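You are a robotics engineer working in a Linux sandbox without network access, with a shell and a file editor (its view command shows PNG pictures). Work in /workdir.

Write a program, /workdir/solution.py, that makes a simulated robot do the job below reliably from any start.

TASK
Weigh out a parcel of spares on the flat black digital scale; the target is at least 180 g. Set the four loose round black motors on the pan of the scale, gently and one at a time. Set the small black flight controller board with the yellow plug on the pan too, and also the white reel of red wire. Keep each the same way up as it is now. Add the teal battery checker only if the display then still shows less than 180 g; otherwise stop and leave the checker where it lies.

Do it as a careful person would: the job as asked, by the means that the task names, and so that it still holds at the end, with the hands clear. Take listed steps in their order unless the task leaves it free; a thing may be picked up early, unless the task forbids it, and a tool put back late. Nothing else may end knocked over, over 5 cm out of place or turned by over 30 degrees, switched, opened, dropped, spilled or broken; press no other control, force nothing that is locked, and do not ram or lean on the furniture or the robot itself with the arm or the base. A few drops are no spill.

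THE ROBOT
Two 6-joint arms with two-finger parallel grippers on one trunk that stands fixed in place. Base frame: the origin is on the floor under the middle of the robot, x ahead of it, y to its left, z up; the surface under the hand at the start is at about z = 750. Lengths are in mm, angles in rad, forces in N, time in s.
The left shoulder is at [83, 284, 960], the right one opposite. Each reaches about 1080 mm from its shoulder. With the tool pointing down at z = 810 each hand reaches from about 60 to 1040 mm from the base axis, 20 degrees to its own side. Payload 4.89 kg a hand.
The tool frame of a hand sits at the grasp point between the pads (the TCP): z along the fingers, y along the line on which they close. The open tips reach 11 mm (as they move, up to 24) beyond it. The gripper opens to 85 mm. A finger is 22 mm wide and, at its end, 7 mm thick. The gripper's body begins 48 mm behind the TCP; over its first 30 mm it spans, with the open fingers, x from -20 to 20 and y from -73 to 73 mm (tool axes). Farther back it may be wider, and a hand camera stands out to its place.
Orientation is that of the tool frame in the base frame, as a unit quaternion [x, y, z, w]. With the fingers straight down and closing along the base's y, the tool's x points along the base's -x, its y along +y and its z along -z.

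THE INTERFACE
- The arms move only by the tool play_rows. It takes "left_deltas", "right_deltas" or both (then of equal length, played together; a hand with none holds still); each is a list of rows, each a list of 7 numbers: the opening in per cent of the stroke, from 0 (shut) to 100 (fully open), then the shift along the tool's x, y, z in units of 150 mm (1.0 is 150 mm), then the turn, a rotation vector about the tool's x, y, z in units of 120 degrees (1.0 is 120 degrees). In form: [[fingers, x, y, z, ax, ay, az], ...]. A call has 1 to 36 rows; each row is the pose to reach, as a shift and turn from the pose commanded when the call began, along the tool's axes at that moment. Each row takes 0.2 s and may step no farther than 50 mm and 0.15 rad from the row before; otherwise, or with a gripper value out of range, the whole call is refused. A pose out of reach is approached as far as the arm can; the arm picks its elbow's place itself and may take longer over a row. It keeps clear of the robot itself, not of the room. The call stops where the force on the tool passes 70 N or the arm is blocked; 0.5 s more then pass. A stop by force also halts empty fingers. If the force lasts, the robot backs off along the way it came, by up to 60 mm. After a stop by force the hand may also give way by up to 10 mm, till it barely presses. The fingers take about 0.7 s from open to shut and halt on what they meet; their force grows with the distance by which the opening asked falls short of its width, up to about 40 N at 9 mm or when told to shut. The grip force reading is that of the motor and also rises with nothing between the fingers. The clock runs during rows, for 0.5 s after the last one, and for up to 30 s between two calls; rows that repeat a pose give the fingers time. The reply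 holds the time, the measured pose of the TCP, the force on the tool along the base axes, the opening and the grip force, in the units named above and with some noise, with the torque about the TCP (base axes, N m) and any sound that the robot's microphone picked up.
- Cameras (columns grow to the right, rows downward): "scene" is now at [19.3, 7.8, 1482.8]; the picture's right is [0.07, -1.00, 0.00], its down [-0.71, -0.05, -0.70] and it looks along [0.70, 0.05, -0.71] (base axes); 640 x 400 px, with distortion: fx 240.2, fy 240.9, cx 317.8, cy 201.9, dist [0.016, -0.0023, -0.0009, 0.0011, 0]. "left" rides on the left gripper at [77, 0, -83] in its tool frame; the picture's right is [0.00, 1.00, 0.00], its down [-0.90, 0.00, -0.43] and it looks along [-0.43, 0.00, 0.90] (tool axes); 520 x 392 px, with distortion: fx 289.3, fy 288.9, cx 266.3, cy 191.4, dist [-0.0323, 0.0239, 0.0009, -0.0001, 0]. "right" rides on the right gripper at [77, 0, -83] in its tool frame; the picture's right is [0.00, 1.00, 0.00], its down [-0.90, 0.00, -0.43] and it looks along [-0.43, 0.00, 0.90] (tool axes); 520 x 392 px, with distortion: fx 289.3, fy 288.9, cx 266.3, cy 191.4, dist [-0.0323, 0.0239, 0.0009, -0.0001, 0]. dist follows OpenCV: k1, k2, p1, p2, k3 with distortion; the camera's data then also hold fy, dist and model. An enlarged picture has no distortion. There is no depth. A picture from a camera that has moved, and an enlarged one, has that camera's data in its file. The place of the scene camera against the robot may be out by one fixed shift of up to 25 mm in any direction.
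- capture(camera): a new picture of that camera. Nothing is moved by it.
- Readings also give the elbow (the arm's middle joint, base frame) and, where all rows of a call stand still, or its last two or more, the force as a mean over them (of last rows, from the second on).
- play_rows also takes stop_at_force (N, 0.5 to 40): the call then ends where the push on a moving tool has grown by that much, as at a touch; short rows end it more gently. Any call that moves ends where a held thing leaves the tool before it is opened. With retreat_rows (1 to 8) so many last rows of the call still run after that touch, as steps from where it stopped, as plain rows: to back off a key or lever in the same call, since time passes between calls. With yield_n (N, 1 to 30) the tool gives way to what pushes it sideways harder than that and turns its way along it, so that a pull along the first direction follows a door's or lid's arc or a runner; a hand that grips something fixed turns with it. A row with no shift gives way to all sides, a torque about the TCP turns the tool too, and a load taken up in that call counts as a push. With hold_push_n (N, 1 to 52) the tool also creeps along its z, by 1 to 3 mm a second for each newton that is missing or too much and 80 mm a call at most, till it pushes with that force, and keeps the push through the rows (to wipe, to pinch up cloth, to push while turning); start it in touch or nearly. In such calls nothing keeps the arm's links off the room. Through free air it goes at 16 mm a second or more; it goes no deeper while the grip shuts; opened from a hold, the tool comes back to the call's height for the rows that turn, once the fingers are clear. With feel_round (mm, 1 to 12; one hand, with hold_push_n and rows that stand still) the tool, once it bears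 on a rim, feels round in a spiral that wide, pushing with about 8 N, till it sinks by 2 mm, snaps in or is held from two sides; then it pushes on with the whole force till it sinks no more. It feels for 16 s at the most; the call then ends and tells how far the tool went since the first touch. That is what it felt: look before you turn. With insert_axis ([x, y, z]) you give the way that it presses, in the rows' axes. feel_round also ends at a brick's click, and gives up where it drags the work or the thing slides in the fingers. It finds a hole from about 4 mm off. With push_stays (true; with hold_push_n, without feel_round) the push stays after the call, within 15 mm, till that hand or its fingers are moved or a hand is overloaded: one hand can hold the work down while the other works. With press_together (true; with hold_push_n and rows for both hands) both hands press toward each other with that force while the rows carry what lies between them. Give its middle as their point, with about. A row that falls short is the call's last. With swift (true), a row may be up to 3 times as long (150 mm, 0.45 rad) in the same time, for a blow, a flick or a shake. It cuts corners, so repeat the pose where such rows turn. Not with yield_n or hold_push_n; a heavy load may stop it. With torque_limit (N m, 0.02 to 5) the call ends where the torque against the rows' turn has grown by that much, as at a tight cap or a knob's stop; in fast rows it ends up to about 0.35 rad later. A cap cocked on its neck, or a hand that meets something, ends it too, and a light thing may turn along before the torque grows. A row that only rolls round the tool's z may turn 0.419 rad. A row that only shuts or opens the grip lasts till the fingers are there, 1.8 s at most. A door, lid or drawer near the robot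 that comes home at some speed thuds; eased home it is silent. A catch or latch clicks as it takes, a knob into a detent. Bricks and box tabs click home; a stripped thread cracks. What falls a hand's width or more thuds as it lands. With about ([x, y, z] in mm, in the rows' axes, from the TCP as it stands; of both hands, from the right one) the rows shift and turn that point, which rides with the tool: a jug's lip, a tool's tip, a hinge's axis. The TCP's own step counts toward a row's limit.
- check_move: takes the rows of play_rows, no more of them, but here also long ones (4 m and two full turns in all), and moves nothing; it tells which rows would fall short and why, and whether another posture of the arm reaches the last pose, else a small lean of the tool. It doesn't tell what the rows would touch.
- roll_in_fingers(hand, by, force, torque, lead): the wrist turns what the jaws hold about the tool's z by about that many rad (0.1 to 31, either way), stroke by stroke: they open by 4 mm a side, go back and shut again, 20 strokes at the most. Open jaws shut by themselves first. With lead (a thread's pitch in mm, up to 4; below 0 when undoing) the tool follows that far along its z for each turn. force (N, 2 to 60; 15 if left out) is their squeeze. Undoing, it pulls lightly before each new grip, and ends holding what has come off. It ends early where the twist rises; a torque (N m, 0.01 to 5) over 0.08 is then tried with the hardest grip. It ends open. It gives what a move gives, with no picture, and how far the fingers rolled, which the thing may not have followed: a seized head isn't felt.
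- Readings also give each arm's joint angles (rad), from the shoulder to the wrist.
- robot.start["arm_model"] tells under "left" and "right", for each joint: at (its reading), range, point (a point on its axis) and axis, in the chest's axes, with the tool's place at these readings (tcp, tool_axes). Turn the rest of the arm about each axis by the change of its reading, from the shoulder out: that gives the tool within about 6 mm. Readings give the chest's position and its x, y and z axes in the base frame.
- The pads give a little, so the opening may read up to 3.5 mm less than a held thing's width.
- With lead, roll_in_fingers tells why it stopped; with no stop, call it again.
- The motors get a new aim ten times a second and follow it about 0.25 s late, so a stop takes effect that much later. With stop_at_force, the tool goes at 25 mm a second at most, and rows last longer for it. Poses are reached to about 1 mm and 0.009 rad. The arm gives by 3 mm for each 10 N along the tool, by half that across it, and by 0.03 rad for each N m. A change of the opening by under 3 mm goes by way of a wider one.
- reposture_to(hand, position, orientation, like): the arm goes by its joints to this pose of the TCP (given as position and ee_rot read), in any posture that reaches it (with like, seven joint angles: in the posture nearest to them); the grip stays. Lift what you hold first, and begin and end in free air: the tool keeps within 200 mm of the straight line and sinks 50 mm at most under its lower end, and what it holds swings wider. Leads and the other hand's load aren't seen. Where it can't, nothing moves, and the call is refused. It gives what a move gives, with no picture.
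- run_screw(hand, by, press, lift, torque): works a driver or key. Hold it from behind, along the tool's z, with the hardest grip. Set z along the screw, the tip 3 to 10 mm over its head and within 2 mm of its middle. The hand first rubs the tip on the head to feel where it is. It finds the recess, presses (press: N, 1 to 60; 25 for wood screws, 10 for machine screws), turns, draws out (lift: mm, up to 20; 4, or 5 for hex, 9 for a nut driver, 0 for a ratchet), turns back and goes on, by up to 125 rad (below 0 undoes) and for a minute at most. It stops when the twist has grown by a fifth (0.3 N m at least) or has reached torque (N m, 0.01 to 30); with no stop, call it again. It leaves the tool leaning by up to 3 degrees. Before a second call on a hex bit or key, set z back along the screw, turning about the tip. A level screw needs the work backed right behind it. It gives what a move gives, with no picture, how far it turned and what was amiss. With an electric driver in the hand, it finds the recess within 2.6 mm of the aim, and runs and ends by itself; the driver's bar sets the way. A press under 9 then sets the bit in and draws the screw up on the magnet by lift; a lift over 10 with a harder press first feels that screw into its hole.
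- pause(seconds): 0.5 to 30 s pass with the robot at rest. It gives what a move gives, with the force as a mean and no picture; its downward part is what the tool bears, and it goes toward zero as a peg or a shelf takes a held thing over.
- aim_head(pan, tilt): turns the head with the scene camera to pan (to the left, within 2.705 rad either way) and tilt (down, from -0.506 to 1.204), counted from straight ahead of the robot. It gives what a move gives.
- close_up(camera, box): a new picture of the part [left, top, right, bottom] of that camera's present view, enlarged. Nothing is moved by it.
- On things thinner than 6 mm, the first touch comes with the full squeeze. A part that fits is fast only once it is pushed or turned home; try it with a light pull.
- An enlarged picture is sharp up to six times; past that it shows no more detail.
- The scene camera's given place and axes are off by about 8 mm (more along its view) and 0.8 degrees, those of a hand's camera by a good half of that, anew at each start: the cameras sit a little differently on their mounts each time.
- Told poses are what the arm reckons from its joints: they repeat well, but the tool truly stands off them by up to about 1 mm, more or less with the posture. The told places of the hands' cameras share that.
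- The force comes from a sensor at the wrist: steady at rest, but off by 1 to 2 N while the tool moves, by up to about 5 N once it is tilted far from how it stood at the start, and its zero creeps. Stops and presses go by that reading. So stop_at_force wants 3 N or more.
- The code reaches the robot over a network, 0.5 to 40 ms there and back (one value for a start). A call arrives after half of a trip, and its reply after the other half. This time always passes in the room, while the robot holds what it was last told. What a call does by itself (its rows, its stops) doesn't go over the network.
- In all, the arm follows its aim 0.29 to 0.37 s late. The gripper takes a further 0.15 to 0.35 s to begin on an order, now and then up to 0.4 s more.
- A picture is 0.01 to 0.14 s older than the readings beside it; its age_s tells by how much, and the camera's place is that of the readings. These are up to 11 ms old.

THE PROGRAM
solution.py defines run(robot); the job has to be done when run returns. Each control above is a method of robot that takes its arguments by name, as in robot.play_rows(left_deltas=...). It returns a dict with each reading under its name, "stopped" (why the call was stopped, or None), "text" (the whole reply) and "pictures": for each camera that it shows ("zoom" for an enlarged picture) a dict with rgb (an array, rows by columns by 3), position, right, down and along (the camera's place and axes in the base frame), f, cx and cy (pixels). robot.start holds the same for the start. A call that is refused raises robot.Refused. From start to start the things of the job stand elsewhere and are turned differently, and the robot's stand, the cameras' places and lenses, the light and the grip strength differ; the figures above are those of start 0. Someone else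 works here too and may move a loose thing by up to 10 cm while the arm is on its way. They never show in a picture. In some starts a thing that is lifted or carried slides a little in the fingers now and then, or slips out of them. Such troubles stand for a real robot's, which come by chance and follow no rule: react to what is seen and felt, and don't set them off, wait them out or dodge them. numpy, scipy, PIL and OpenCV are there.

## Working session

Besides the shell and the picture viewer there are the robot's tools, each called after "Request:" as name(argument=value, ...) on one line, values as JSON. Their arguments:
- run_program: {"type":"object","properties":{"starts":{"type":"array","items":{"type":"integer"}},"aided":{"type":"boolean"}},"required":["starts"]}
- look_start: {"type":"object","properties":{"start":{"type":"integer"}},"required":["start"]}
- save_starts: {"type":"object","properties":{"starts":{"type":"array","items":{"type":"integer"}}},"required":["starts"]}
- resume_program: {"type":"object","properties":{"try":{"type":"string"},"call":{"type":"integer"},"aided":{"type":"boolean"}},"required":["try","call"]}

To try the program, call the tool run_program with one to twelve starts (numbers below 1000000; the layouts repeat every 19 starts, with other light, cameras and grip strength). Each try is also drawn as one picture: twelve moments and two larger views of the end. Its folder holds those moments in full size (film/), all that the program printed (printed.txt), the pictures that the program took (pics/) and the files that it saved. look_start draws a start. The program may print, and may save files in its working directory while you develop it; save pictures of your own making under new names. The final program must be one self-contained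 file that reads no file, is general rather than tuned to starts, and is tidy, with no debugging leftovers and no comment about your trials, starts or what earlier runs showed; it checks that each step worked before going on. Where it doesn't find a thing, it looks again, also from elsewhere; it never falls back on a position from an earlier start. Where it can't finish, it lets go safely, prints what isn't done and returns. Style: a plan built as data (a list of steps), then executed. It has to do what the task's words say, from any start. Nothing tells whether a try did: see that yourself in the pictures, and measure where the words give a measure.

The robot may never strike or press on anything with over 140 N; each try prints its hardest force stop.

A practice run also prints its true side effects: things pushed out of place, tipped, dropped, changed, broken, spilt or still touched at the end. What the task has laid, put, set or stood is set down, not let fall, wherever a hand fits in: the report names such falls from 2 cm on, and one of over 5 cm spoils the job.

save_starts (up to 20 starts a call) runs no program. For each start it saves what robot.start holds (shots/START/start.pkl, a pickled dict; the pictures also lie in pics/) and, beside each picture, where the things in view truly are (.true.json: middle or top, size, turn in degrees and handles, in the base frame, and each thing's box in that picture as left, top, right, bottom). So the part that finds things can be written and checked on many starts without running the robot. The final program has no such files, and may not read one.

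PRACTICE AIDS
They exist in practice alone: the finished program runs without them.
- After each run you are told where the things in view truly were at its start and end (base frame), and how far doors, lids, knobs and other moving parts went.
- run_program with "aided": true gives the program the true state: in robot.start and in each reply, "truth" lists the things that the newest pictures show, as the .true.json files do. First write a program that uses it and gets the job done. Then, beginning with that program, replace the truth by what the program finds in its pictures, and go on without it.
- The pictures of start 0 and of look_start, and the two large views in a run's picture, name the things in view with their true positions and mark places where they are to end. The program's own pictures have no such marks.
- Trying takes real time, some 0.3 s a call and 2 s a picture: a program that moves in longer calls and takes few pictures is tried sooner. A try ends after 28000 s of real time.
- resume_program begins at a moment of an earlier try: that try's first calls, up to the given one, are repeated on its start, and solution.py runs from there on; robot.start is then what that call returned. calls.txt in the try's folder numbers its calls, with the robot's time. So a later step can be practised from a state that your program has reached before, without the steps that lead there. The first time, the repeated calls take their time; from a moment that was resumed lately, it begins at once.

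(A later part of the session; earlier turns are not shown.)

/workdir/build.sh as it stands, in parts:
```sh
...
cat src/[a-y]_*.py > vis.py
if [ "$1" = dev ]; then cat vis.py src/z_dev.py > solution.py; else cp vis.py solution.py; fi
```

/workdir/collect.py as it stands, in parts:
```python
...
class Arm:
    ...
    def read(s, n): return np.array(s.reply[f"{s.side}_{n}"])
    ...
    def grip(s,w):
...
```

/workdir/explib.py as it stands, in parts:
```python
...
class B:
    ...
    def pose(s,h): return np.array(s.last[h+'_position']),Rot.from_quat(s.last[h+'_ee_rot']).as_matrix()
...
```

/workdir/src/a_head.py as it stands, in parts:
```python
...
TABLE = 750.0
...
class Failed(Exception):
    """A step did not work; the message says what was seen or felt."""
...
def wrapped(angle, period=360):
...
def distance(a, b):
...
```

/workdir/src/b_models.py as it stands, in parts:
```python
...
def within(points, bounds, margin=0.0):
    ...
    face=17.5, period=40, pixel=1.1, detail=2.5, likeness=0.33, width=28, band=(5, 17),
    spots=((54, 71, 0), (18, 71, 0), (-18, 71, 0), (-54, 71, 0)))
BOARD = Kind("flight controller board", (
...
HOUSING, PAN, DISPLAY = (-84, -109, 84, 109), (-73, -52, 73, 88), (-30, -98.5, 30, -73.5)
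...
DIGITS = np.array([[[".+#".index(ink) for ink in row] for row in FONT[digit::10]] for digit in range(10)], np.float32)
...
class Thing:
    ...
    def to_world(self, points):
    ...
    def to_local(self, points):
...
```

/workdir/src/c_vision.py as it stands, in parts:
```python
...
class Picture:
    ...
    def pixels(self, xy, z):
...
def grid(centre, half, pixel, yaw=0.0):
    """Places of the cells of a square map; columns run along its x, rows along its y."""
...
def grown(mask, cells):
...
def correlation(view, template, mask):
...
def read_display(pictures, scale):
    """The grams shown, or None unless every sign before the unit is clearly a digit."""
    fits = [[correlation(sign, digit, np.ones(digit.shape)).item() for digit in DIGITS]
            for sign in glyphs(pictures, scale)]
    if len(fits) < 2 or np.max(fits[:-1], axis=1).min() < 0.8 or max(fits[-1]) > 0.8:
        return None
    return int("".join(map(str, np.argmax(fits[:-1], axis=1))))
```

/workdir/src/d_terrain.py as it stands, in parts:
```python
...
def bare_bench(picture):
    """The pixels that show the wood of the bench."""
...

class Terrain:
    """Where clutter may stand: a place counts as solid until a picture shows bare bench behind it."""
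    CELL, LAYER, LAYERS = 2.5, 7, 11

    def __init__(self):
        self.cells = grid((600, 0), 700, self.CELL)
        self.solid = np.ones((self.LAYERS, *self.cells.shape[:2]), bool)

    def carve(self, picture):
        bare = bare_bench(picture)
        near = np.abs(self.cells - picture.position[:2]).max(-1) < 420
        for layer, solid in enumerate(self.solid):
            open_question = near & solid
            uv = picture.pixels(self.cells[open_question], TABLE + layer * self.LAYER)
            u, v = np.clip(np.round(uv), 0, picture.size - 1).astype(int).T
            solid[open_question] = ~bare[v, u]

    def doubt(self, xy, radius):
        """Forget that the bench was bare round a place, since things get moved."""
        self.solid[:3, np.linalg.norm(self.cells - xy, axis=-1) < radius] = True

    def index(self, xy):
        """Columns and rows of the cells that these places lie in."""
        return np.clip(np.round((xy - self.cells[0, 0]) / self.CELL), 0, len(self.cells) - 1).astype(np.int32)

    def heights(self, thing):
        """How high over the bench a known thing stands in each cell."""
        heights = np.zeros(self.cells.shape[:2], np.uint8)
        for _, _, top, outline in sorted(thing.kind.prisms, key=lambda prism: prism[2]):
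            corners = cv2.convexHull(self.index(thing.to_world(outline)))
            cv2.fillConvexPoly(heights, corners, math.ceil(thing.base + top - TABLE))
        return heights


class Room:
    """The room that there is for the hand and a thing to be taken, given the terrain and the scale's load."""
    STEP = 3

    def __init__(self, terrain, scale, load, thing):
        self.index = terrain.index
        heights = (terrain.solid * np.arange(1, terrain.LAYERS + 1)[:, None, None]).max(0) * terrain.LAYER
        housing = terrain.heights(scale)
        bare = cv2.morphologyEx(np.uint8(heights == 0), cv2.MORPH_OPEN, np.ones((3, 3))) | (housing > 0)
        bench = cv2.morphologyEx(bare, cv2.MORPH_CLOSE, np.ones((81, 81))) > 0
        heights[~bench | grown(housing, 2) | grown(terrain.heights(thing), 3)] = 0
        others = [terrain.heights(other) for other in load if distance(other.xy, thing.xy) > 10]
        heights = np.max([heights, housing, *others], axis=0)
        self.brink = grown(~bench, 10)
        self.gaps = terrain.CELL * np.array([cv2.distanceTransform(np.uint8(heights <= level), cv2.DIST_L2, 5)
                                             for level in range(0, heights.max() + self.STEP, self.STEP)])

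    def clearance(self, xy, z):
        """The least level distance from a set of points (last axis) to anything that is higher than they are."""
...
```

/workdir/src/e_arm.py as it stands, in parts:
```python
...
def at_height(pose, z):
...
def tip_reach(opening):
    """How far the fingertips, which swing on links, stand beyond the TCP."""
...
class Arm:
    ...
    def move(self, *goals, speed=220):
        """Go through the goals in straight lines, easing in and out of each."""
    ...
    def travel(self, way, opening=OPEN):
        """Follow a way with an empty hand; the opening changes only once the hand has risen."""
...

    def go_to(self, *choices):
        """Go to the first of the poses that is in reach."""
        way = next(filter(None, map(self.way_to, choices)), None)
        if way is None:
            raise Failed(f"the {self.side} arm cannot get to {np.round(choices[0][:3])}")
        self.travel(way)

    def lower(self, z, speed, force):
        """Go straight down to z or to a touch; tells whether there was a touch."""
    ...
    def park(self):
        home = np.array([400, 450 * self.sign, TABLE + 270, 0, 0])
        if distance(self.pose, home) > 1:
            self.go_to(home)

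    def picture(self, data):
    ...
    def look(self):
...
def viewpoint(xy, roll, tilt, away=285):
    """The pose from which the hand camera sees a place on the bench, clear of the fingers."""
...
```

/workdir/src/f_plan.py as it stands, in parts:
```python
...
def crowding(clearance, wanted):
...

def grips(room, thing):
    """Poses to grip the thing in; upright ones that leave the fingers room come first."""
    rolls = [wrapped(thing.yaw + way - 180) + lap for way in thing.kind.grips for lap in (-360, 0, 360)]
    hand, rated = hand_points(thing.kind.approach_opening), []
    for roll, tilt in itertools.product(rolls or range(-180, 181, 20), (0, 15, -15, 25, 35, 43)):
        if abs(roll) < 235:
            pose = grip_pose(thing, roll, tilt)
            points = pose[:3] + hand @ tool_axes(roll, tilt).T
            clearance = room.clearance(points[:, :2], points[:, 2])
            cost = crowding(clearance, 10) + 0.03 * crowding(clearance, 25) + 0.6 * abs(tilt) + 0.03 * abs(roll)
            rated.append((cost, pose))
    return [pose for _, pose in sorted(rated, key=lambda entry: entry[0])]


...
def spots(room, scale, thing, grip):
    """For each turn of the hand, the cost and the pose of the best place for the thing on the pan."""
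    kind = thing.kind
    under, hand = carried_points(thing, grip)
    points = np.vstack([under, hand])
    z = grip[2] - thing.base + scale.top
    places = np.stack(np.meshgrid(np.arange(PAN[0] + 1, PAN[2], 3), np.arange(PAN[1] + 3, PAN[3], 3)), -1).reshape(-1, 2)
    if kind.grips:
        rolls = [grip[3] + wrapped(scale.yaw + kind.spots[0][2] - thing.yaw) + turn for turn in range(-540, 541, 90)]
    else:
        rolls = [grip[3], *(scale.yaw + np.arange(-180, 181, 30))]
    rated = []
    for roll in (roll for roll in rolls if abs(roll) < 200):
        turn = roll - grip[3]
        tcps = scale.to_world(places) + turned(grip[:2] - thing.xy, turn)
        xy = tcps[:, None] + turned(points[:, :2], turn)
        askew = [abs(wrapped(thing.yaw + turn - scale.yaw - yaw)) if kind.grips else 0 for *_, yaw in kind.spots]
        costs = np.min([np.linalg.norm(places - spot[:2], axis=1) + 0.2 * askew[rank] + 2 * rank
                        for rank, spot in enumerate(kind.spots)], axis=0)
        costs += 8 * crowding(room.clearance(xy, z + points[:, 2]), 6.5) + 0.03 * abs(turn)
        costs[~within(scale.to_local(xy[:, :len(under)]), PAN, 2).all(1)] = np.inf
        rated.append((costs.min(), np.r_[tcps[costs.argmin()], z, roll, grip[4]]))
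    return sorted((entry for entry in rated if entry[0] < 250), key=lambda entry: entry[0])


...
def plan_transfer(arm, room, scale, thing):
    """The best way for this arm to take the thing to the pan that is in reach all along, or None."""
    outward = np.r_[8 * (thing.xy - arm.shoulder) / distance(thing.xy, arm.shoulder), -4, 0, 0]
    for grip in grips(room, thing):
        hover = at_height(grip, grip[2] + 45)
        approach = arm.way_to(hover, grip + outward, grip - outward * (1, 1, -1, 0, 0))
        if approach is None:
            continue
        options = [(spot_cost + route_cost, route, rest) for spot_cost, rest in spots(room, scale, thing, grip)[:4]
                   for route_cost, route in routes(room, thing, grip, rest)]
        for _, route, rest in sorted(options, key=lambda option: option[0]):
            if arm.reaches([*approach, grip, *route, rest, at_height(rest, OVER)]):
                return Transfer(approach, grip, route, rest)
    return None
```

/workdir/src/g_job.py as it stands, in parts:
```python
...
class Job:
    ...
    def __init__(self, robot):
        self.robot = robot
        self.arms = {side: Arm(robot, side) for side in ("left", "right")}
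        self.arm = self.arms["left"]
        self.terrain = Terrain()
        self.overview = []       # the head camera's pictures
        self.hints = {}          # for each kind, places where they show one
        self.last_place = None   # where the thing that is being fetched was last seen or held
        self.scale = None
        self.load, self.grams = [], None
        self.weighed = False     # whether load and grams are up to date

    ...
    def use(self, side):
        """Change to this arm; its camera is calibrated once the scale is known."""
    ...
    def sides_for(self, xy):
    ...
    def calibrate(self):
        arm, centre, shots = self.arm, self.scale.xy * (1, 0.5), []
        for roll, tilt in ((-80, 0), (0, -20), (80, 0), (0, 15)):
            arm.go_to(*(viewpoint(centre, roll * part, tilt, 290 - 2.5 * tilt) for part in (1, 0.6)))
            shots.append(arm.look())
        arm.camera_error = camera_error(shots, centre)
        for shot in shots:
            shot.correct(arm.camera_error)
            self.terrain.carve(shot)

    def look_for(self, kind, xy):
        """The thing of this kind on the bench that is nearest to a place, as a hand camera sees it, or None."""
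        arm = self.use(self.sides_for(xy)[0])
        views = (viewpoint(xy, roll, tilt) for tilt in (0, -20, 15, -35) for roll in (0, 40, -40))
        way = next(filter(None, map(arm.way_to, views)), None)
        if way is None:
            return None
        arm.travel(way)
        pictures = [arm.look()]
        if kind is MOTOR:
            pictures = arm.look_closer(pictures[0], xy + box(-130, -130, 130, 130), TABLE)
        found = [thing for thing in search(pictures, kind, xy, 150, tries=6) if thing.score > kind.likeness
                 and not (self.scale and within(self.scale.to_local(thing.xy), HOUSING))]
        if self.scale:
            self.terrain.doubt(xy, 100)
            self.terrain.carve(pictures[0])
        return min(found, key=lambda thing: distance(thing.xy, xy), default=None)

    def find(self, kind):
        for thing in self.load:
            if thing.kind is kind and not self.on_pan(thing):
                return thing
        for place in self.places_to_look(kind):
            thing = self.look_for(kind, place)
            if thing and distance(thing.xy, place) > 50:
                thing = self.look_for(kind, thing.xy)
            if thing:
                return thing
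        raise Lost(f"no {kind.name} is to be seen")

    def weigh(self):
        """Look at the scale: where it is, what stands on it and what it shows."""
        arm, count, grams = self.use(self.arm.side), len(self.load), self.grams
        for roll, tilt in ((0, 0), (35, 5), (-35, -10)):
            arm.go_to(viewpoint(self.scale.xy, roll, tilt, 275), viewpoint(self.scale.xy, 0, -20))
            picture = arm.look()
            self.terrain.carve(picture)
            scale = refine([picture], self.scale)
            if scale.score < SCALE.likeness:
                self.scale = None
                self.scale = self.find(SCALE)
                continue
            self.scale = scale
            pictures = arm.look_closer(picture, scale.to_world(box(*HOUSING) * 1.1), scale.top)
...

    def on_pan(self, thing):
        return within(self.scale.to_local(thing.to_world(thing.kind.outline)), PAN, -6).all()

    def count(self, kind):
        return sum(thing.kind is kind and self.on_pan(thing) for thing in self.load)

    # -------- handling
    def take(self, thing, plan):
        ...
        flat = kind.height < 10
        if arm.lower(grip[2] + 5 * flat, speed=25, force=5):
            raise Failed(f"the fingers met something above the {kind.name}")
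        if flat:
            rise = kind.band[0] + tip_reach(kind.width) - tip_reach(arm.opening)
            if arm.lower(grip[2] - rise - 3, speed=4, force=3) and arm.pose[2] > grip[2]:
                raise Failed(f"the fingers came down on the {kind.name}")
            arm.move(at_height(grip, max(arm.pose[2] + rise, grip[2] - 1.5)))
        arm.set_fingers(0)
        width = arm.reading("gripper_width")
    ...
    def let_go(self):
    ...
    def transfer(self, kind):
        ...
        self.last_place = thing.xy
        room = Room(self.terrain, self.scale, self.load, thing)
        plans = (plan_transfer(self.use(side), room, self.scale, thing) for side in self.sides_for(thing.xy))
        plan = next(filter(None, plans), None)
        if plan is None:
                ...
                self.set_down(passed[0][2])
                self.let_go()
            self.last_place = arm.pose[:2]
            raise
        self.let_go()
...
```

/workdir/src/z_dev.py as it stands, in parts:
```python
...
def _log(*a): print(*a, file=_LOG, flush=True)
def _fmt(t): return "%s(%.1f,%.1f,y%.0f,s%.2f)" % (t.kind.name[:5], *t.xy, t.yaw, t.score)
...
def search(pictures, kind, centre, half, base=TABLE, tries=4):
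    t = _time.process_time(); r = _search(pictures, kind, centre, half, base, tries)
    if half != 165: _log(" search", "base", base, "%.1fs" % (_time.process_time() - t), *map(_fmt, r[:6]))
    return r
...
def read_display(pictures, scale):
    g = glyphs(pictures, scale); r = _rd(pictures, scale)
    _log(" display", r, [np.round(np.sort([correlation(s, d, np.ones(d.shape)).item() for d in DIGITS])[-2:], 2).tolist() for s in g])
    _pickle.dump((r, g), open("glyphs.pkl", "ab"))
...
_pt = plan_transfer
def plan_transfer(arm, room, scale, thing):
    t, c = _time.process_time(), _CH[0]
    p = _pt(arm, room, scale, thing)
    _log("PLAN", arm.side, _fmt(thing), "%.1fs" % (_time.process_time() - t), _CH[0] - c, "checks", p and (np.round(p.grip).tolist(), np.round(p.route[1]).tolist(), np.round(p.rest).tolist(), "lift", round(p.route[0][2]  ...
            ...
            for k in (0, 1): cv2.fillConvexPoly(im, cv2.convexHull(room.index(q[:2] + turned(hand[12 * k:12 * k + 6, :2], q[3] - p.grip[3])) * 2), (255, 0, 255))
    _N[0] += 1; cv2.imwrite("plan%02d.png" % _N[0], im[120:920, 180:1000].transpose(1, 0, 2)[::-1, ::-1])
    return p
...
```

```bash
cd /workdir/runs/007_start13 && grep -v "  play" log.txt | cut -c1-230; grep -B6 -A1 "Trouble" log.txt | cut -c1-200; cd /workdir; python3 mont.py 4,440,450 runs/007_start13/plan*.png
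```

```text
 hints scale [[554.0, 192.0], [124.0, -251.0]]
 search base 750.0 1.9s scale(538.3,199.3,y0,s0.86)
 search base 768.0 2.3s motor(534.4,211.6,y15,s0.16) motor(519.5,123.1,y30,s0.11) motor(444.6,123.4,y-11,s0.11) motor(440.5,152.8,y-9,s0.05) motor(441.2,292.2,y28,s0.03) motor(440.9,211.1,y-2,s0.02)
 search base 768.0 1.7s fligh(644.3,291.7,y321,s0.27) fligh(587.3,153.3,y41,s0.19)
 search base 768.0 0.1s wire (531.3,141.3,y0,s0.25) wire (644.3,133.1,y0,s0.08) wire (633.3,264.3,y0,s0.00)
 search base 768.0 0.9s batte(508.9,171.3,y179,s0.16) batte(498.7,243.5,y80,s0.13) batte(575.1,170.3,y90,s0.05)
 display 0 [[0.72, 0.97], [0.69, 0.76]]
WEIGH 0 scale(540.7,198.7,y0,s0.80) []
Done: find and read the scale; 0 g.
 hints motor [[433.0, 111.0], [389.0, 195.0], [309.0, 167.0], [320.0, 55.0]]
 search base 750.0 1.8s motor(381.0,198.1,y10,s0.59) motor(423.3,117.2,y23,s0.56) motor(394.6,29.4,y30,s0.10) motor(467.6,103.2,y30,s0.00) motor(521.5,-23.3,y0,s0.00) motor(569.9,17.4,y0,s0.00)
PLAN left motor(423.3,117.2,y23,s0.56) 1.6s 2 checks ([423.0, 117.0, 778.0, 20.0, 0.0], [509.0, 193.0, 812.0, 20.0, 0.0], [595.0, 270.0, 796.0, 20.0, 0.0], 'lift', 34)
 low motor(423.3,117.2,y23,s0.56) motor(422.6,116.4,y22,s0.57)
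 search base 768.0 2.3s motor(594.6,270.0,y22,s0.51) motor(534.7,211.9,y13,s0.17) motor(547.4,120.8,y14,s0.17) motor(624.5,256.8,y-7,s0.13) motor(440.5,125.9,y32,s0.05) motor(442.8,292.1,y35,s0.03)
 search base 768.0 1.7s fligh(590.2,232.5,y346,s0.30)
 search base 768.0 0.1s wire (644.3,133.6,y0,s0.08) wire (641.1,263.4,y0,s0.05) wire (555.3,213.4,y0,s0.04)
 search base 768.0 0.9s batte(513.3,176.6,y168,s0.17) batte(540.5,123.6,y0,s0.12) batte(561.3,239.4,y152,s0.11)
 display 31 [[0.78, 0.97], [0.34, 0.98], [0.66, 0.74]]
WEIGH 31 scale(540.7,199.0,y0,s0.80) [('motor', [54.0, 71.0], 0.51)]
Done: set motor 1 of 4 on the pan; 31 g.
 search base 750.0 1.8s motor(303.5,172.4,y24,s0.64) motor(380.4,199.0,y10,s0.56) motor(313.1,64.2,y3,s0.51) motor(478.1,288.2,y11,s0.05) motor(479.2,108.1,y28,s0.04) motor(283.1,324.5,y0,s0.00)
PLAN left motor(380.4,199.0,y10,s0.56) 1.7s 2 checks ([380.0, 199.0, 778.0, 0.0, 0.0], [427.0, 110.0, 812.0, 0.0, 0.0], [523.0, 270.0, 796.0, -30.0, 0.0], 'lift', 34)
 low motor(380.4,199.0,y10,s0.56) motor(379.3,198.9,y10,s0.56)
Trouble (set motor 2 of 4 on the pan): the left arm was stopped: stopped in row 7 (left hand): the held thing left the tool; the commanded pose is now the measured one.
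 search base 768.0 2.2s motor(594.4,269.7,y22,s0.52) motor(534.5,211.4,y15,s0.17) motor(624.1,255.6,y-9,s0.14) motor(441.6,291.9,y28,s0.03) motor(441.6,267.4,y33,s0.02) motor(441.3,175.1,y-7,s0.01)
 search base 768.0 1.7s fligh(590.0,232.3,y346,s0.29)
 search base 768.0 0.1s wire (530.9,141.3,y0,s0.24) wire (644.7,133.5,y0,s0.09) wire (554.9,207.3,y0,s0.00)
 search base 768.0 0.9s batte(513.9,169.9,y180,s0.16) batte(566.9,233.3,y159,s0.11)
 display 31 [[0.78, 0.98], [0.35, 0.98], [0.68, 0.76]]
WEIGH 31 scale(540.3,198.7,y0,s0.80) [('motor', [54.0, 71.0], 0.52)]
 search base 750.0 1.5s motor(407.3,151.5,y17,s0.57) motor(389.4,97.0,y17,s0.11) motor(477.3,31.3,y39,s0.11) motor(469.3,100.6,y30,s0.00) motor(314.3,63.3,y0,s0.00) motor(568.3,18.1,y0,s0.00)
PLAN left motor(407.3,151.5,y17,s0.57) 1.6s 2 checks ([407.0, 152.0, 778.0, 40.0, 0.0], [465.0, 136.0, 812.0, 40.0, 0.0], [522.0, 270.0, 796.0, 40.0, 0.0], 'lift', 34)
 low motor(407.3,151.5,y17,s0.57) motor(405.9,151.5,y17,s0.57)
 search base 768.0 2.1s motor(523.7,270.3,y15,s0.58) motor(594.7,269.9,y22,s0.53) motor(534.7,211.6,y13,s0.17) motor(520.2,130.6,y8,s0.15) motor(624.7,257.0,y-7,s0.14) motor(441.8,292.0,y33,s0.03)
 search base 768.0 1.5s fligh(590.5,232.3,y347,s0.29)
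 search base 768.0 0.1s wire (532.3,254.4,y0,s0.28) wire (644.5,134.2,y0,s0.08) wire (555.3,210.6,y0,s0.00)
 search base 768.0 0.9s batte(514.1,169.4,y180,s0.17) batte(513.3,231.8,y161,s0.14)
 display 62 [[0.72, 0.96], [0.52, 0.98], [0.66, 0.74]]
WEIGH 62 scale(540.7,199.0,y0,s0.80) [('motor', [-17.0, 71.0], 0.58), ('motor', [54.0, 71.0], 0.53)]
Done: set motor 2 of 4 on the pan; 62 g.
 search base 750.0 1.7s motor(302.7,171.9,y24,s0.57) motor(312.2,63.6,y3,s0.51) motor(207.7,188.8,y15,s0.09) motor(209.9,272.7,y-14,s0.07) motor(389.4,35.3,y46,s0.05) motor(207.2,60.3,y11,s0.02)
PLAN left motor(302.7,171.9,y24,s0.57) 1.6s 2 checks ([308.0, 172.0, 781.0, 0.0, 15.0], [450.0, 122.0, 815.0, 15.0, 15.0], [491.0, 273.0, 799.0, 30.0, 15.0], 'lift', 34)
 low motor(302.7,171.9,y24,s0.57) motor(301.5,171.7,y24,s0.58)
 search base 768.0 2.2s motor(488.1,271.1,y15,s0.65) motor(523.4,270.2,y15,s0.59) motor(594.5,269.7,y22,s0.52) motor(534.4,212.4,y3,s0.15) motor(441.5,291.9,y28,s0.03) motor(441.4,267.1,y38,s0.03)
 search base 768.0 1.6s fligh(590.0,232.3,y347,s0.28)
 search base 768.0 0.1s wire (644.9,134.5,y0,s0.08) wire (554.9,210.3,y0,s0.00) wire (494.9,210.3,y0,s0.00)
 search base 768.0 0.8s batte(513.7,169.7,y180,s0.15) batte(498.7,231.3,y0,s0.11)
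 display 93 [[0.73, 0.96], [0.78, 0.97], [0.66, 0.74]]
WEIGH 93 scale(540.3,198.7,y0,s0.79) [('motor', [-52.0, 72.0], 0.65), ('motor', [-17.0, 72.0], 0.59), ('motor', [54.0, 71.0], 0.52)]
Done: set motor 3 of 4 on the pan; 93 g.
 search base 750.0 1.9s motor(312.2,61.9,y3,s0.54) motor(216.5,103.3,y19,s0.08) motor(216.5,164.6,y18,s0.04) motor(216.5,142.3,y21,s0.03) motor(216.8,196.1,y21,s0.02) motor(465.9,99.0,y10,s0.00)
PLAN left motor(312.2,61.9,y3,s0.54) 1.7s 2 checks ([312.0, 62.0, 778.0, 0.0, 0.0], [560.0, 141.0, 812.0, 0.0, 0.0], [558.0, 270.0, 796.0, 0.0, 0.0], 'lift', 34)
 low motor(312.2,61.9,y3,s0.54) motor(311.7,61.6,y3,s0.54)
 search base 768.0 2.4s motor(488.1,271.1,y15,s0.64) motor(523.3,270.2,y15,s0.58) motor(594.4,269.8,y22,s0.53) motor(557.8,269.4,y3,s0.51) motor(534.3,211.1,y15,s0.18) motor(441.5,291.8,y28,s0.04)
 search base 768.0 1.8s fligh(644.7,291.7,y321,s0.29) fligh(585.8,153.3,y37,s0.19)
 search base 768.0 0.1s wire (529.9,141.5,y0,s0.24) wire (542.7,212.5,y0,s0.14) wire (644.5,133.5,y0,s0.08)
 search base 768.0 0.9s batte(513.3,169.7,y180,s0.18) batte(565.1,219.9,y202,s0.13) batte(498.5,231.1,y0,s0.12)
 display 124 [[0.35, 0.98], [0.53, 0.98], [0.17, 0.98], [0.65, 0.74]]
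WEIGH 124 scale(540.3,198.7,y0,s0.80) [('motor', [-52.0, 72.0], 0.64), ('motor', [-17.0, 72.0], 0.58), ('motor', [54.0, 71.0], 0.53), ('motor', [17.0, 71.0], 0.51)]
Done: set motor 4 of 4 on the pan; 124 g.
 hints flight controller board [[942.0, 163.0]]
 search base 750.0 2.6s fligh(926.7,169.2,y32,s0.74) fligh(999.8,58.3,y192,s0.32) fligh(1000.8,303.8,y183,s0.31)
PLAN left fligh(926.7,169.2,y32,s0.74) 1.2s 2 checks ([924.0, 170.0, 774.0, -13.0, 0.0], [509.0, 223.0, 864.0, -13.0, 0.0], [493.0, 226.0, 792.0, -38.0, 0.0], 'lift', 90)
 low fligh(926.7,169.2,y32,s0.74) fligh(925.5,168.7,y31,s0.74)
 search base 768.0 2.4s motor(488.2,271.2,y15,s0.65) motor(523.4,270.3,y15,s0.58) motor(594.5,269.8,y22,s0.54) motor(558.0,269.5,y3,s0.52) motor(624.2,256.8,y-6,s0.14) motor(441.8,291.8,y35,s0.03)
 search base 768.0 1.7s fligh(496.8,225.2,y9,s0.78)
 search base 768.0 0.1s wire (529.9,141.6,y0,s0.24) wire (644.5,134.2,y0,s0.08)
 search base 768.0 0.9s batte(501.3,225.4,y8,s0.21) batte(514.3,169.6,y181,s0.17)
 display 137 [[0.34, 0.97], [0.77, 0.97], [0.38, 0.99], [0.67, 0.73]]
WEIGH 137 scale(540.7,199.0,y0,s0.80) [('motor', [-53.0, 72.0], 0.65), ('motor', [-17.0, 71.0], 0.58), ('motor', [54.0, 71.0], 0.54), ('motor', [17.0, 70.0], 0.52), ('fligh', [-44.0, 26.0], 0.78)]
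Done: set the flight controller board on the pan; 137 g.
 hints wire reel [[263.0, -285.0], [982.0, -515.0]]
 search base 750.0 0.2s wire (254.8,-271.6,y0,s0.88) wire (337.0,-336.4,y0,s0.23) wire (370.6,-212.2,y0,s0.19) wire (378.8,-295.6,y0,s0.16) wire (284.0,-146.4,y0,s0.16)
PLAN right wire (254.8,-271.6,y0,s0.88) 1.9s 16 checks ([257.0, -272.0, 773.0, 0.0, 15.0], [569.0, 154.0, 863.0, 0.0, 15.0], [582.0, 179.0, 791.0, -30.0, 15.0], 'lift', 90)
 low wire (254.8,-271.6,y0,s0.88) wire (254.4,-272.0,y0,s0.85)
Trouble (set the reel of red wire on the pan): the right arm was stopped: stopped in row 7 (right hand): the held thing left the tool; the commanded pose is now the measured one.
 search base 768.0 2.4s motor(485.5,269.8,y15,s0.65) motor(521.2,269.0,y15,s0.60) motor(593.2,269.0,y23,s0.55) motor(556.1,268.4,y3,s0.54) motor(529.9,120.2,y30,s0.12) motor(623.9,284.1,y-12,s0.12)
 search base 768.0 1.6s fligh(494.3,223.0,y10,s0.74)
 search base 768.0 0.1s wire (643.9,143.1,y0,s0.05) wire (640.3,266.1,y0,s0.05) wire (535.3,175.3,y0,s0.00)
 search base 768.0 0.9s batte(499.3,223.3,y9,s0.18) batte(545.1,120.5,y180,s0.13)
 display 137 [[0.33, 0.97], [0.77, 0.97], [0.39, 0.98], [0.66, 0.72]]
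WEIGH 137 scale(538.7,196.7,y0,s0.81) [('motor', [-53.0, 73.0], 0.65), ('motor', [-17.0, 72.0], 0.6), ('motor', [54.0, 72.0], 0.55), ('motor', [17.0, 72.0], 0.54), ('fligh', [-44.0, 26.0], 0.74)]
 search base 750.0 0.2s wire (255.3,-271.7,y0,s0.87) wire (335.9,-335.9,y0,s0.23) wire (370.7,-209.7,y0,s0.21) wire (282.7,-144.9,y0,s0.15) wire (375.7,-307.7,y0,s0.14) wire (203.5,-142.5,y0,s0.14)
PLAN right wire (255.3,-271.7,y0,s0.87) 1.7s 10 checks ([259.0, -272.0, 774.0, 0.0, 25.0], [570.0, 152.0, 864.0, 0.0, 25.0], [581.0, 176.0, 792.0, -30.0, 25.0], 'lift', 90)
 low wire (255.3,-271.7,y0,s0.87) wire (254.7,-272.3,y0,s0.87)
 search base 768.0 2.3s motor(485.5,269.6,y15,s0.64) motor(521.2,268.9,y15,s0.60) motor(593.2,268.8,y22,s0.56) motor(556.2,268.3,y3,s0.54) motor(623.6,256.6,y-0,s0.13) motor(437.3,279.8,y19,s0.07)
 search base 768.0 1.6s fligh(494.7,223.2,y9,s0.74)
 search base 768.0 0.1s wire (579.1,175.8,y0,s0.85) wire (641.1,263.2,y0,s0.05) wire (490.3,156.6,y0,s0.00)
 search base 768.0 0.9s batte(499.1,223.2,y9,s0.18) batte(534.1,120.4,y180,s0.13)
 display 227 [[0.52, 0.98], [0.52, 0.98], [0.38, 0.98], [0.65, 0.72]]
WEIGH 227 scale(538.7,196.0,y0,s0.78) [('motor', [-53.0, 74.0], 0.64), ('motor', [-17.0, 73.0], 0.6), ('motor', [55.0, 73.0], 0.56), ('motor', [18.0, 72.0], 0.54), ('fligh', [-44.0, 27.0], 0.74), ('wire ', [40.0, -20.0], 0.85)]
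Done: set the reel of red wire on the pan; 227 g.
Done: add the battery checker only if the display shows less than 180 g; 227 g.
 search base 768.0 2.3s motor(485.5,269.5,y15,s0.64) motor(521.2,268.9,y15,s0.60) motor(593.2,268.8,y22,s0.54) motor(556.2,268.2,y3,s0.54) motor(518.5,117.2,y11,s0.16) motor(623.5,287.8,y9,s0.11)
 search base 768.0 1.7s fligh(494.7,223.3,y9,s0.74)
 search base 768.0 0.1s wire (579.1,175.7,y0,s0.85) wire (640.3,261.3,y0,s0.02) wire (490.3,156.9,y0,s0.00)
 search base 768.0 0.9s batte(499.1,222.9,y9,s0.19) batte(534.3,120.1,y180,s0.13)
 display 227 [[0.53, 0.98], [0.54, 0.98], [0.39, 0.98], [0.65, 0.74]]
WEIGH 227 scale(538.7,196.3,y0,s0.78) [('motor', [-53.0, 73.0], 0.64), ('motor', [-17.0, 73.0], 0.6), ('motor', [55.0, 72.0], 0.54), ('motor', [18.0, 72.0], 0.54), ('fligh', [-44.0, 27.0], 0.74), ('wire ', [40.0, -21.0], 0.85)]
Done: check the parcel; 227 g.
 low motor(380.4,199.0,y10,s0.56) motor(379.3,198.9,y10,s0.56)
  play l t116 [379.3, 198.9, 823.5, 0.0, 0.0] [379.1, 199.1, 823.7] w 44.0 F [0.4, 0.5, 0.5]  
  play l t118 [379.3, 198.9, 778.5, 0.0, 0.0] [378.9, 199.0, 778.1] w 44.0 F [0.2, 0.4, 0.4]  
  play l t120 [379.3, 198.9, 778.5, 0.0, 0.0] [378.9, 199.0, 778.1] w 28.0 F [0.1, 0.4, 0.7]  
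  play l t122 [379.3, 198.9, 812.5, 0.0, 0.0] [378.5, 198.9, 812.4] w 28.0 F [0.1, 0.9, -0.3]  
  play l t124 [426.5, 109.5, 812.5, 0.0, 0.0] [426.1, 109.4, 812.8] w 0.0 F [-0.3, 0.8, 0.3] stopped in row 7 (left hand): the held thing left the tool; the commanded pose is now the measured one 
Trouble (set motor 2 of 4 on the pan): the left arm was stopped: stopped in row 7 (left hand): the held thing left the tool; the commanded pose is now the measured one.
  play l t126 [426.5, 109.5, 920.0, 0.0, 0.0] [426.2, 109.4, 920.8] w 0.0 F [0.0, 0.6, -0.3]  
--
  play r t360 [256.9, -271.6, 818.0, 0.0, 15.0] [256.5, -271.1, 818.2] w 76.4 F [0.2, -0.3, 0.2]  
 low wire (254.8,-271.6,y0,s0.88) wire (254.4,-272.0,y0,s0.85)
  play r t362 [256.5, -272.0, 818.0, 0.0, 15.0] [256.4, -271.2, 818.2] w 76.4 F [0.2, -0.3, 0.2]  
  play r t364 [256.5, -272.0, 773.0, 0.0, 15.0] [256.2, -271.1, 772.8] w 76.4 F [0.3, -0.7, 0.2]  
  play r t366 [256.5, -272.0, 773.0, 0.0, 15.0] [256.2, -271.1, 772.9] w 60.0 F [0.1, -0.8, 0.1]  
  play r t368 [256.5, -272.0, 863.0, 0.0, 15.0] [256.1, -271.3, 857.7] w 0.0 F [-0.8, -1.0, -0.4] stopped in row 7 (right hand): the held thing left the tool; the commanded pose is now the measured on
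Trouble (set the reel of red wire on the pan): the right arm was stopped: stopped in row 7 (right hand): the held thing left the tool; the commanded pose is now the measured one.
  play r t370 [256.1, -271.3, 920.0, -0.0, 14.8] [255.9, -271.6, 920.1] w 0.0 F [-0.8, -0.5, -1.4]  
```

View /workdir/view/m.png

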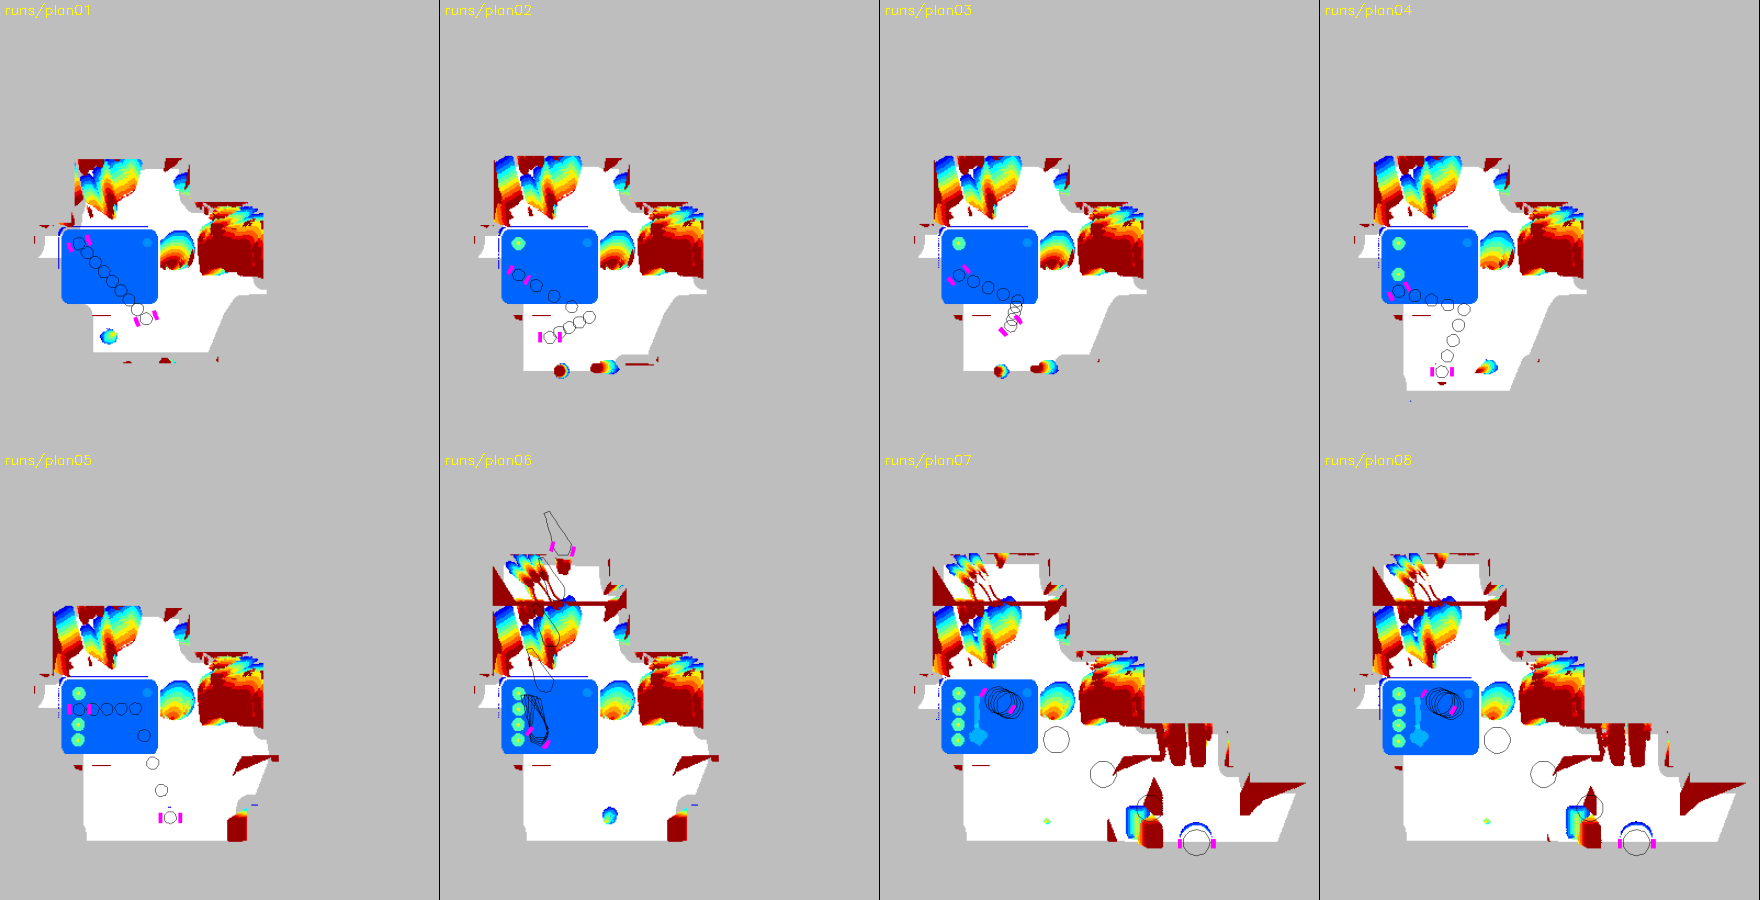

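View /workdir/runs/007_start13/film.png

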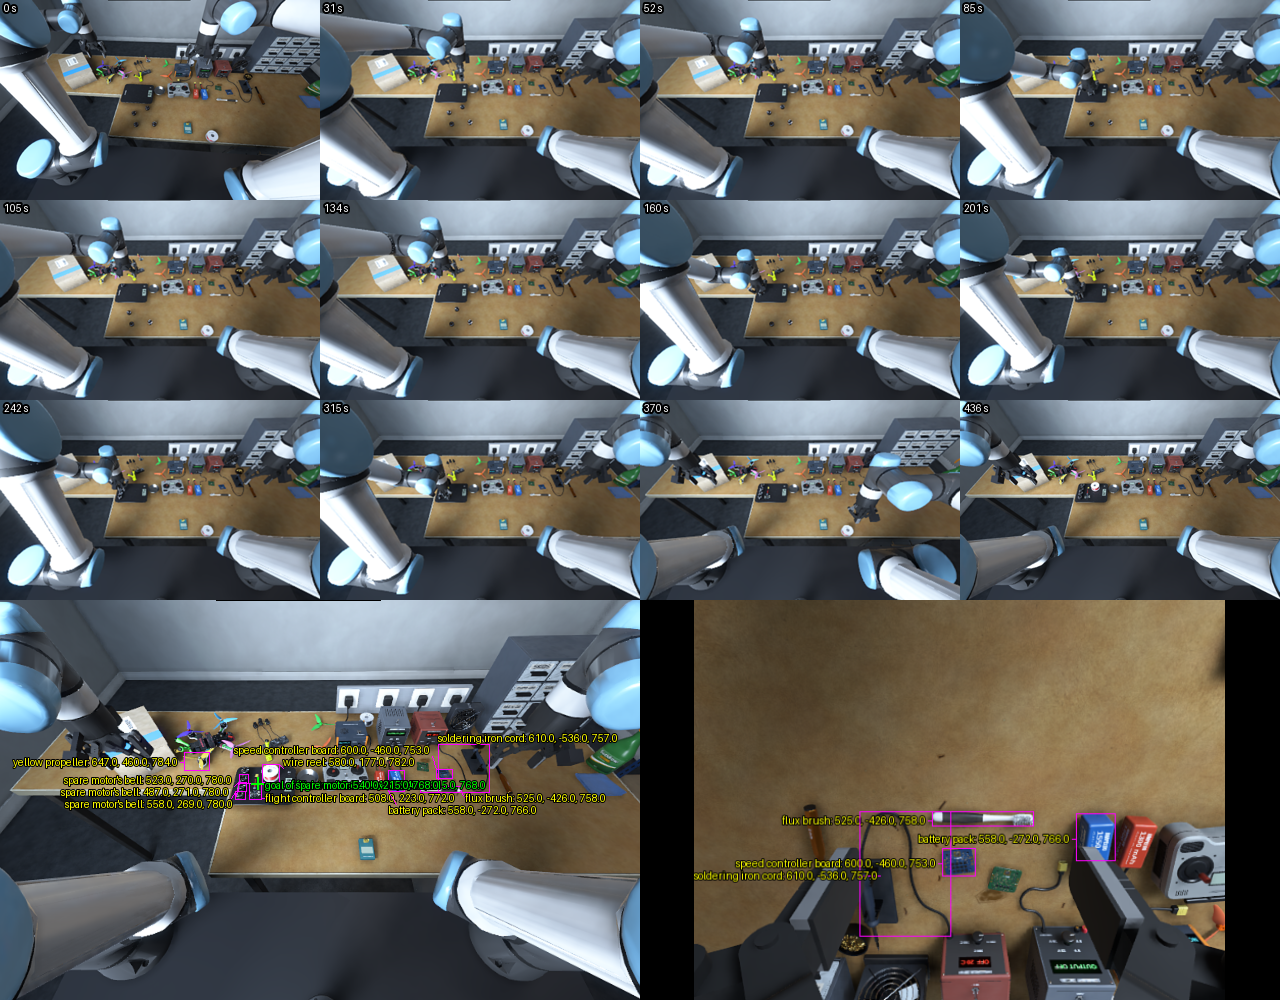

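```bash
cd /workdir && python3 - <<'E'
def sub(fn,*pairs):
    s=open(fn).read()
    for a,b in pairs:
        assert s.count(a)==1,(fn,a,s.count(a))
        s=s.replace(a,b)
    open(fn,'w').write(s)
open('ed.py','w').write('''def sub(fn,*pairs):
    fn='/workdir/src/'+fn
    s=open(fn).read()
    for a,b in pairs:
        assert s.count(a)==1,(fn,a,s.count(a))
        s=s.replace(a,b)
    open(fn,'w').write(s)
''')
s=open('src/d_terrain.py').read()
a=s.index('class Terrain'); b=s.index('    def index(')
s=s[:a]+'''class Terrain:
    """Where clutter may stand: a place is free once a picture has shown bare bench behind it."""
    CELL, LAYER, LAYERS = 2.5, 7, 11

    def __init__(self):
        self.cells = grid((600, 0), 700, self.CELL)
        self.free = np.zeros((self.LAYERS, *self.cells.shape[:2]), bool)
        self.covered = np.zeros(self.free.shape, np.int16)   # how many pictures show something there or behind

    def carve(self, picture):
        bare = bare_bench(picture)
        if not bare.any():
            return
        bench = cv2.fillConvexPoly(np.zeros(bare.shape, np.uint8), cv2.convexHull(cv2.findNonZero(np.uint8(bare))), 1)
        bench &= ~grown(picture.clear == 0, 3)
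        near = np.abs(self.cells - picture.position[:2]).max(-1) < 450
        for layer in range(self.LAYERS):
            unknown = near & ~self.free[layer]
            uv = picture.pixels(self.cells[unknown], TABLE + layer * self.LAYER)
            u, v = np.clip(np.round(uv), 0, picture.size - 1).astype(int).T
            self.free[layer][unknown] = bare[v, u]
            self.covered[layer][unknown] += bench[v, u]

    def doubt(self, picture, radius, xy):
        """Forget that the bench was bare round a place, as far as a new picture shows it: things get moved."""
        near = np.linalg.norm(self.cells - xy, axis=-1) < radius
        u, v = np.clip(np.round(picture.pixels(self.cells[near], TABLE)), 0, picture.size - 1).astype(int).T
        self.free[:3, near] &= grown(picture.clear == 0, 12)[v, u]

    def clutter(self):
        """How high things may stand in each cell; one that hangs over bare bench must have been seen twice."""
        heights, solid = np.zeros(self.cells.shape[:2], np.uint8), True
        for layer in range(self.LAYERS):
            solid = ~self.free[layer] & (solid | (self.covered[layer] >= 2))
            heights[solid] = (layer + 1) * self.LAYER
        return heights

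'''+s[b:]
open('src/d_terrain.py','w').write(s)
sub('src/d_terrain.py',
('''        heights = (terrain.solid * np.arange(1, terrain.LAYERS + 1)[:, None, None]).max(0) * terrain.LAYER
        housing = terrain.heights(scale)
        bare = cv2.morphologyEx(np.uint8(heights == 0), cv2.MORPH_OPEN, np.ones((3, 3))) | (housing > 0)
''','''        heights, housing = terrain.clutter(), terrain.heights(scale)
        bare = cv2.morphologyEx(np.uint8(terrain.free[0]), cv2.MORPH_OPEN, np.ones((3, 3))) | (housing > 0)
'''),
('''        self.gaps = terrain.CELL * np.array([cv2.distanceTransform(np.uint8(heights <= level), cv2.DIST_L2, 5)
                                             for level in range(0, heights.max() + self.STEP, self.STEP)])
''','''        levels = range(0, heights.max() + self.STEP, self.STEP)
        gaps = [cv2.distanceTransform(np.uint8(heights <= level), cv2.DIST_L2, 5) for level in levels]
        self.gaps = terrain.CELL * np.minimum(gaps, 100)
'''),
("def doubt(self, picture, radius, xy)","def doubt(self, picture, xy, radius)"))
sub('src/b_models.py',("((54, 71, 0), (18, 71, 0), (-18, 71, 0), (-54, 71, 0))","((57, 71, 0), (18, 71, 0), (-18, 71, 0), (-57, 71, 0))"))
sub('src/f_plan.py',
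('''def grips(room, thing):
    """Poses to grip the thing in; upright ones that leave the fingers room come first."""''','''def grips(room, thing, blocked):
    """Poses to grip the thing in; upright ones that leave the fingers room come first, blocked ones last."""'''),
('''            rated.append((cost, pose))''','''            cost += 200 * sum(distance(pose[:2], bad[:2]) < 15 and abs(wrapped(roll - bad[3], 180)) < 35 for bad in blocked)
            rated.append((cost, pose))'''),
("def plan_transfer(arm, room, scale, thing):","def plan_transfer(arm, room, scale, thing, blocked):"),
("in grips(room, thing):","in grips(room, thing, blocked):"),
("0.2 * askew[rank] + 2 * rank","0.2 * askew[rank] + 4 * rank"),
("8 * crowding(room.clearance(xy, z + points[:, 2]), 6.5)","10 * crowding(room.clearance(xy, z + points[:, 2]), 5.5)"))
sub('src/e_arm.py',
('''    def go_to(self, *choices):
        """Go to the first of the poses that is in reach."""
        way = next(filter(None, map(self.way_to, choices)), None)
        if way is None:
            raise Failed(f"the {self.side} arm cannot get to {np.round(choices[0][:3])}")
        self.travel(way)
''','''    def go_to(self, choices):
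        """Go to the first of the poses that is in reach; tells whether there was one."""
        way = next(filter(None, map(self.way_to, choices)), None)
        if way:
            self.travel(way)
        return bool(way)
'''),
('''        if distance(self.pose, home) > 1:
            self.go_to(home)
''','''        if distance(self.pose, home) > 1 and not self.go_to([home]):
            raise Failed(f"the {self.side} arm has no way to its resting place")
'''))
sub('src/g_job.py',
('''        self.last_place = None   # where''','''        self.scouted = []        # places that have been looked at from both sides
        self.blocked = []        # grips on the way to which the fingers met something
        self.delivered = []      # kinds and places of the things that were set down on the pan
        self.last_place = None   # where'''),
('''            arm.go_to(*(viewpoint(centre, roll * part, tilt, 290 - 2.5 * tilt) for part in (1, 0.6)))
            shots.append(arm.look())
''','''            if arm.go_to(viewpoint(centre, roll * part, tilt, 290 - 2.5 * tilt) for part in (1, 0.6)):
                shots.append(arm.look())
'''),
('''            self.terrain.carve(shot)
''','''            self.terrain.carve(shot)

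    def scout(self, xy):
        """Look across the way from a place to the scale from both sides, to learn how high things stand there."""
        for place in np.linspace(xy, self.scale.xy, 2 + int(distance(xy, self.scale.xy) // 200))[-2::-1]:
            if all(distance(place, done) > 110 for done in self.scouted):
                for roll in (-75, 75):
                    if self.arm.go_to(viewpoint(place, roll * part, -14, 300) for part in (1, 0.7, 0.4)):
                        self.terrain.carve(self.arm.look())
                self.scouted.append(place)
'''),
('''        views = (viewpoint(xy, roll, tilt) for tilt in (0, -20, 15, -35) for roll in (0, 40, -40))
        way = next(filter(None, map(arm.way_to, views)), None)
        if way is None:
            return None
        arm.travel(way)
''','''        if not arm.go_to(viewpoint(xy, roll, tilt) for tilt in (0, -20, 15, -35) for roll in (0, 40, -40)):
            return None
'''),
("self.terrain.doubt(xy, 100)","self.terrain.doubt(pictures[0], xy, 100)"),
('''        for thing in self.load:
            if thing.kind is kind and not self.on_pan(thing):
                return thing
''','''        for thing in self.load:
            if thing.kind is kind and thing not in self.parcel():
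                return thing
'''),
('''            arm.go_to(viewpoint(self.scale.xy, roll, tilt, 275), viewpoint(self.scale.xy, 0, -20))
''','''            if not arm.go_to([viewpoint(self.scale.xy, roll, tilt, 275)]):
                continue
'''),
('''    def on_pan(self, thing):
        return within(self.scale.to_local(thing.to_world(thing.kind.outline)), PAN, -6).all()

    def count(self, kind):
        return sum(thing.kind is kind and self.on_pan(thing) for thing in self.load)
''','''    def parcel(self):
        """The part of the load that was set down, not dropped, and that stands wholly on the pan."""
        on_pan = [thing for thing in self.load
                  if within(self.scale.to_local(thing.to_world(thing.kind.outline)), PAN, -6).all()]
        parcel = []
        for kind, xy in self.delivered:
            rest = [thing for thing in on_pan if thing.kind is kind and thing not in parcel]
            parcel += sorted(rest, key=lambda thing: distance(thing.xy, xy))[:1]
        return parcel

    def count(self, kind):
        return sum(thing.kind is kind for thing in self.parcel())
'''),
('''        if arm.lower(grip[2] + 5 * flat, speed=25, force=5):
            raise Failed(f"the fingers met something above the {kind.name}")
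        if flat:
            rise = kind.band[0] + tip_reach(kind.width) - tip_reach(arm.opening)
            if arm.lower(grip[2] - rise - 3, speed=4, force=3) and arm.pose[2] > grip[2]:
                raise Failed(f"the fingers came down on the {kind.name}")
            arm.move(at_height(grip, max(arm.pose[2] + rise, grip[2] - 1.5)))
''','''        met = arm.lower(grip[2] + 5 * flat, speed=25, force=5)
        if flat and not met:
            rise = kind.band[0] + tip_reach(kind.width) - tip_reach(arm.opening)
            met = arm.lower(grip[2] - rise - 3, speed=4, force=3) and arm.pose[2] > grip[2]
            arm.move(at_height(grip, max(arm.pose[2] + rise, grip[2] - 1.5)))
        if met:
            self.blocked.append(grip)
            raise Failed(f"the fingers met something on their way down to the {kind.name}")
'''),
('''        room = Room(self.terrain, self.scale, self.load, thing)
        plans = (plan_transfer(self.use(side), room, self.scale, thing) for side in self.sides_for(thing.xy))
''','''        if thing.base == TABLE:
            self.scout(thing.xy)
        room = Room(self.terrain, self.scale, self.load, thing)
        plans = (plan_transfer(self.use(side), room, self.scale, thing, self.blocked) for side in self.sides_for(thing.xy))
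'''),
('''            raise
        self.let_go()
''','''            raise
        self.delivered.append((kind, plan.rest[:2]))
        self.let_go()
'''))
sub('src/z_dev.py',
("def plan_transfer(arm, room, scale, thing):","def plan_transfer(arm, room, scale, thing, blocked):"),
("_pt(arm, room, scale, thing)","_pt(arm, room, scale, thing, blocked)"),
('''    if half != 165: _log(" search", "base", base, "%.1fs" % (_time.process_time() - t), *map(_fmt, r[:6]))''','''    if half != 165 and base == TABLE: _log(" search", *map(_fmt, [t for t in r if t.score > 0.5 * kind.likeness]))
    if base != TABLE:
        for t in r:
            if 0.7 * kind.likeness < t.score < 1.25 * kind.likeness: _log(" MARGINAL on pan", _fmt(t))'''),
('''    _log(" display", r, [np''','''    if r is None or min(max(correlation(s, d, np.ones(d.shape)).item() for d in DIGITS) for s in g[:-1]) < 0.9: _log(" display", r, [np'''),
('im[120:920, 180:1000]','im[120:880, 200:960]'))
sub('src/c_vision.py',(" or max(fits[-1]) > 0.8:",":"))
E
sh build.sh dev && python3 -c "import solution" && rm -f log.txt
```

```text
(no output)
```

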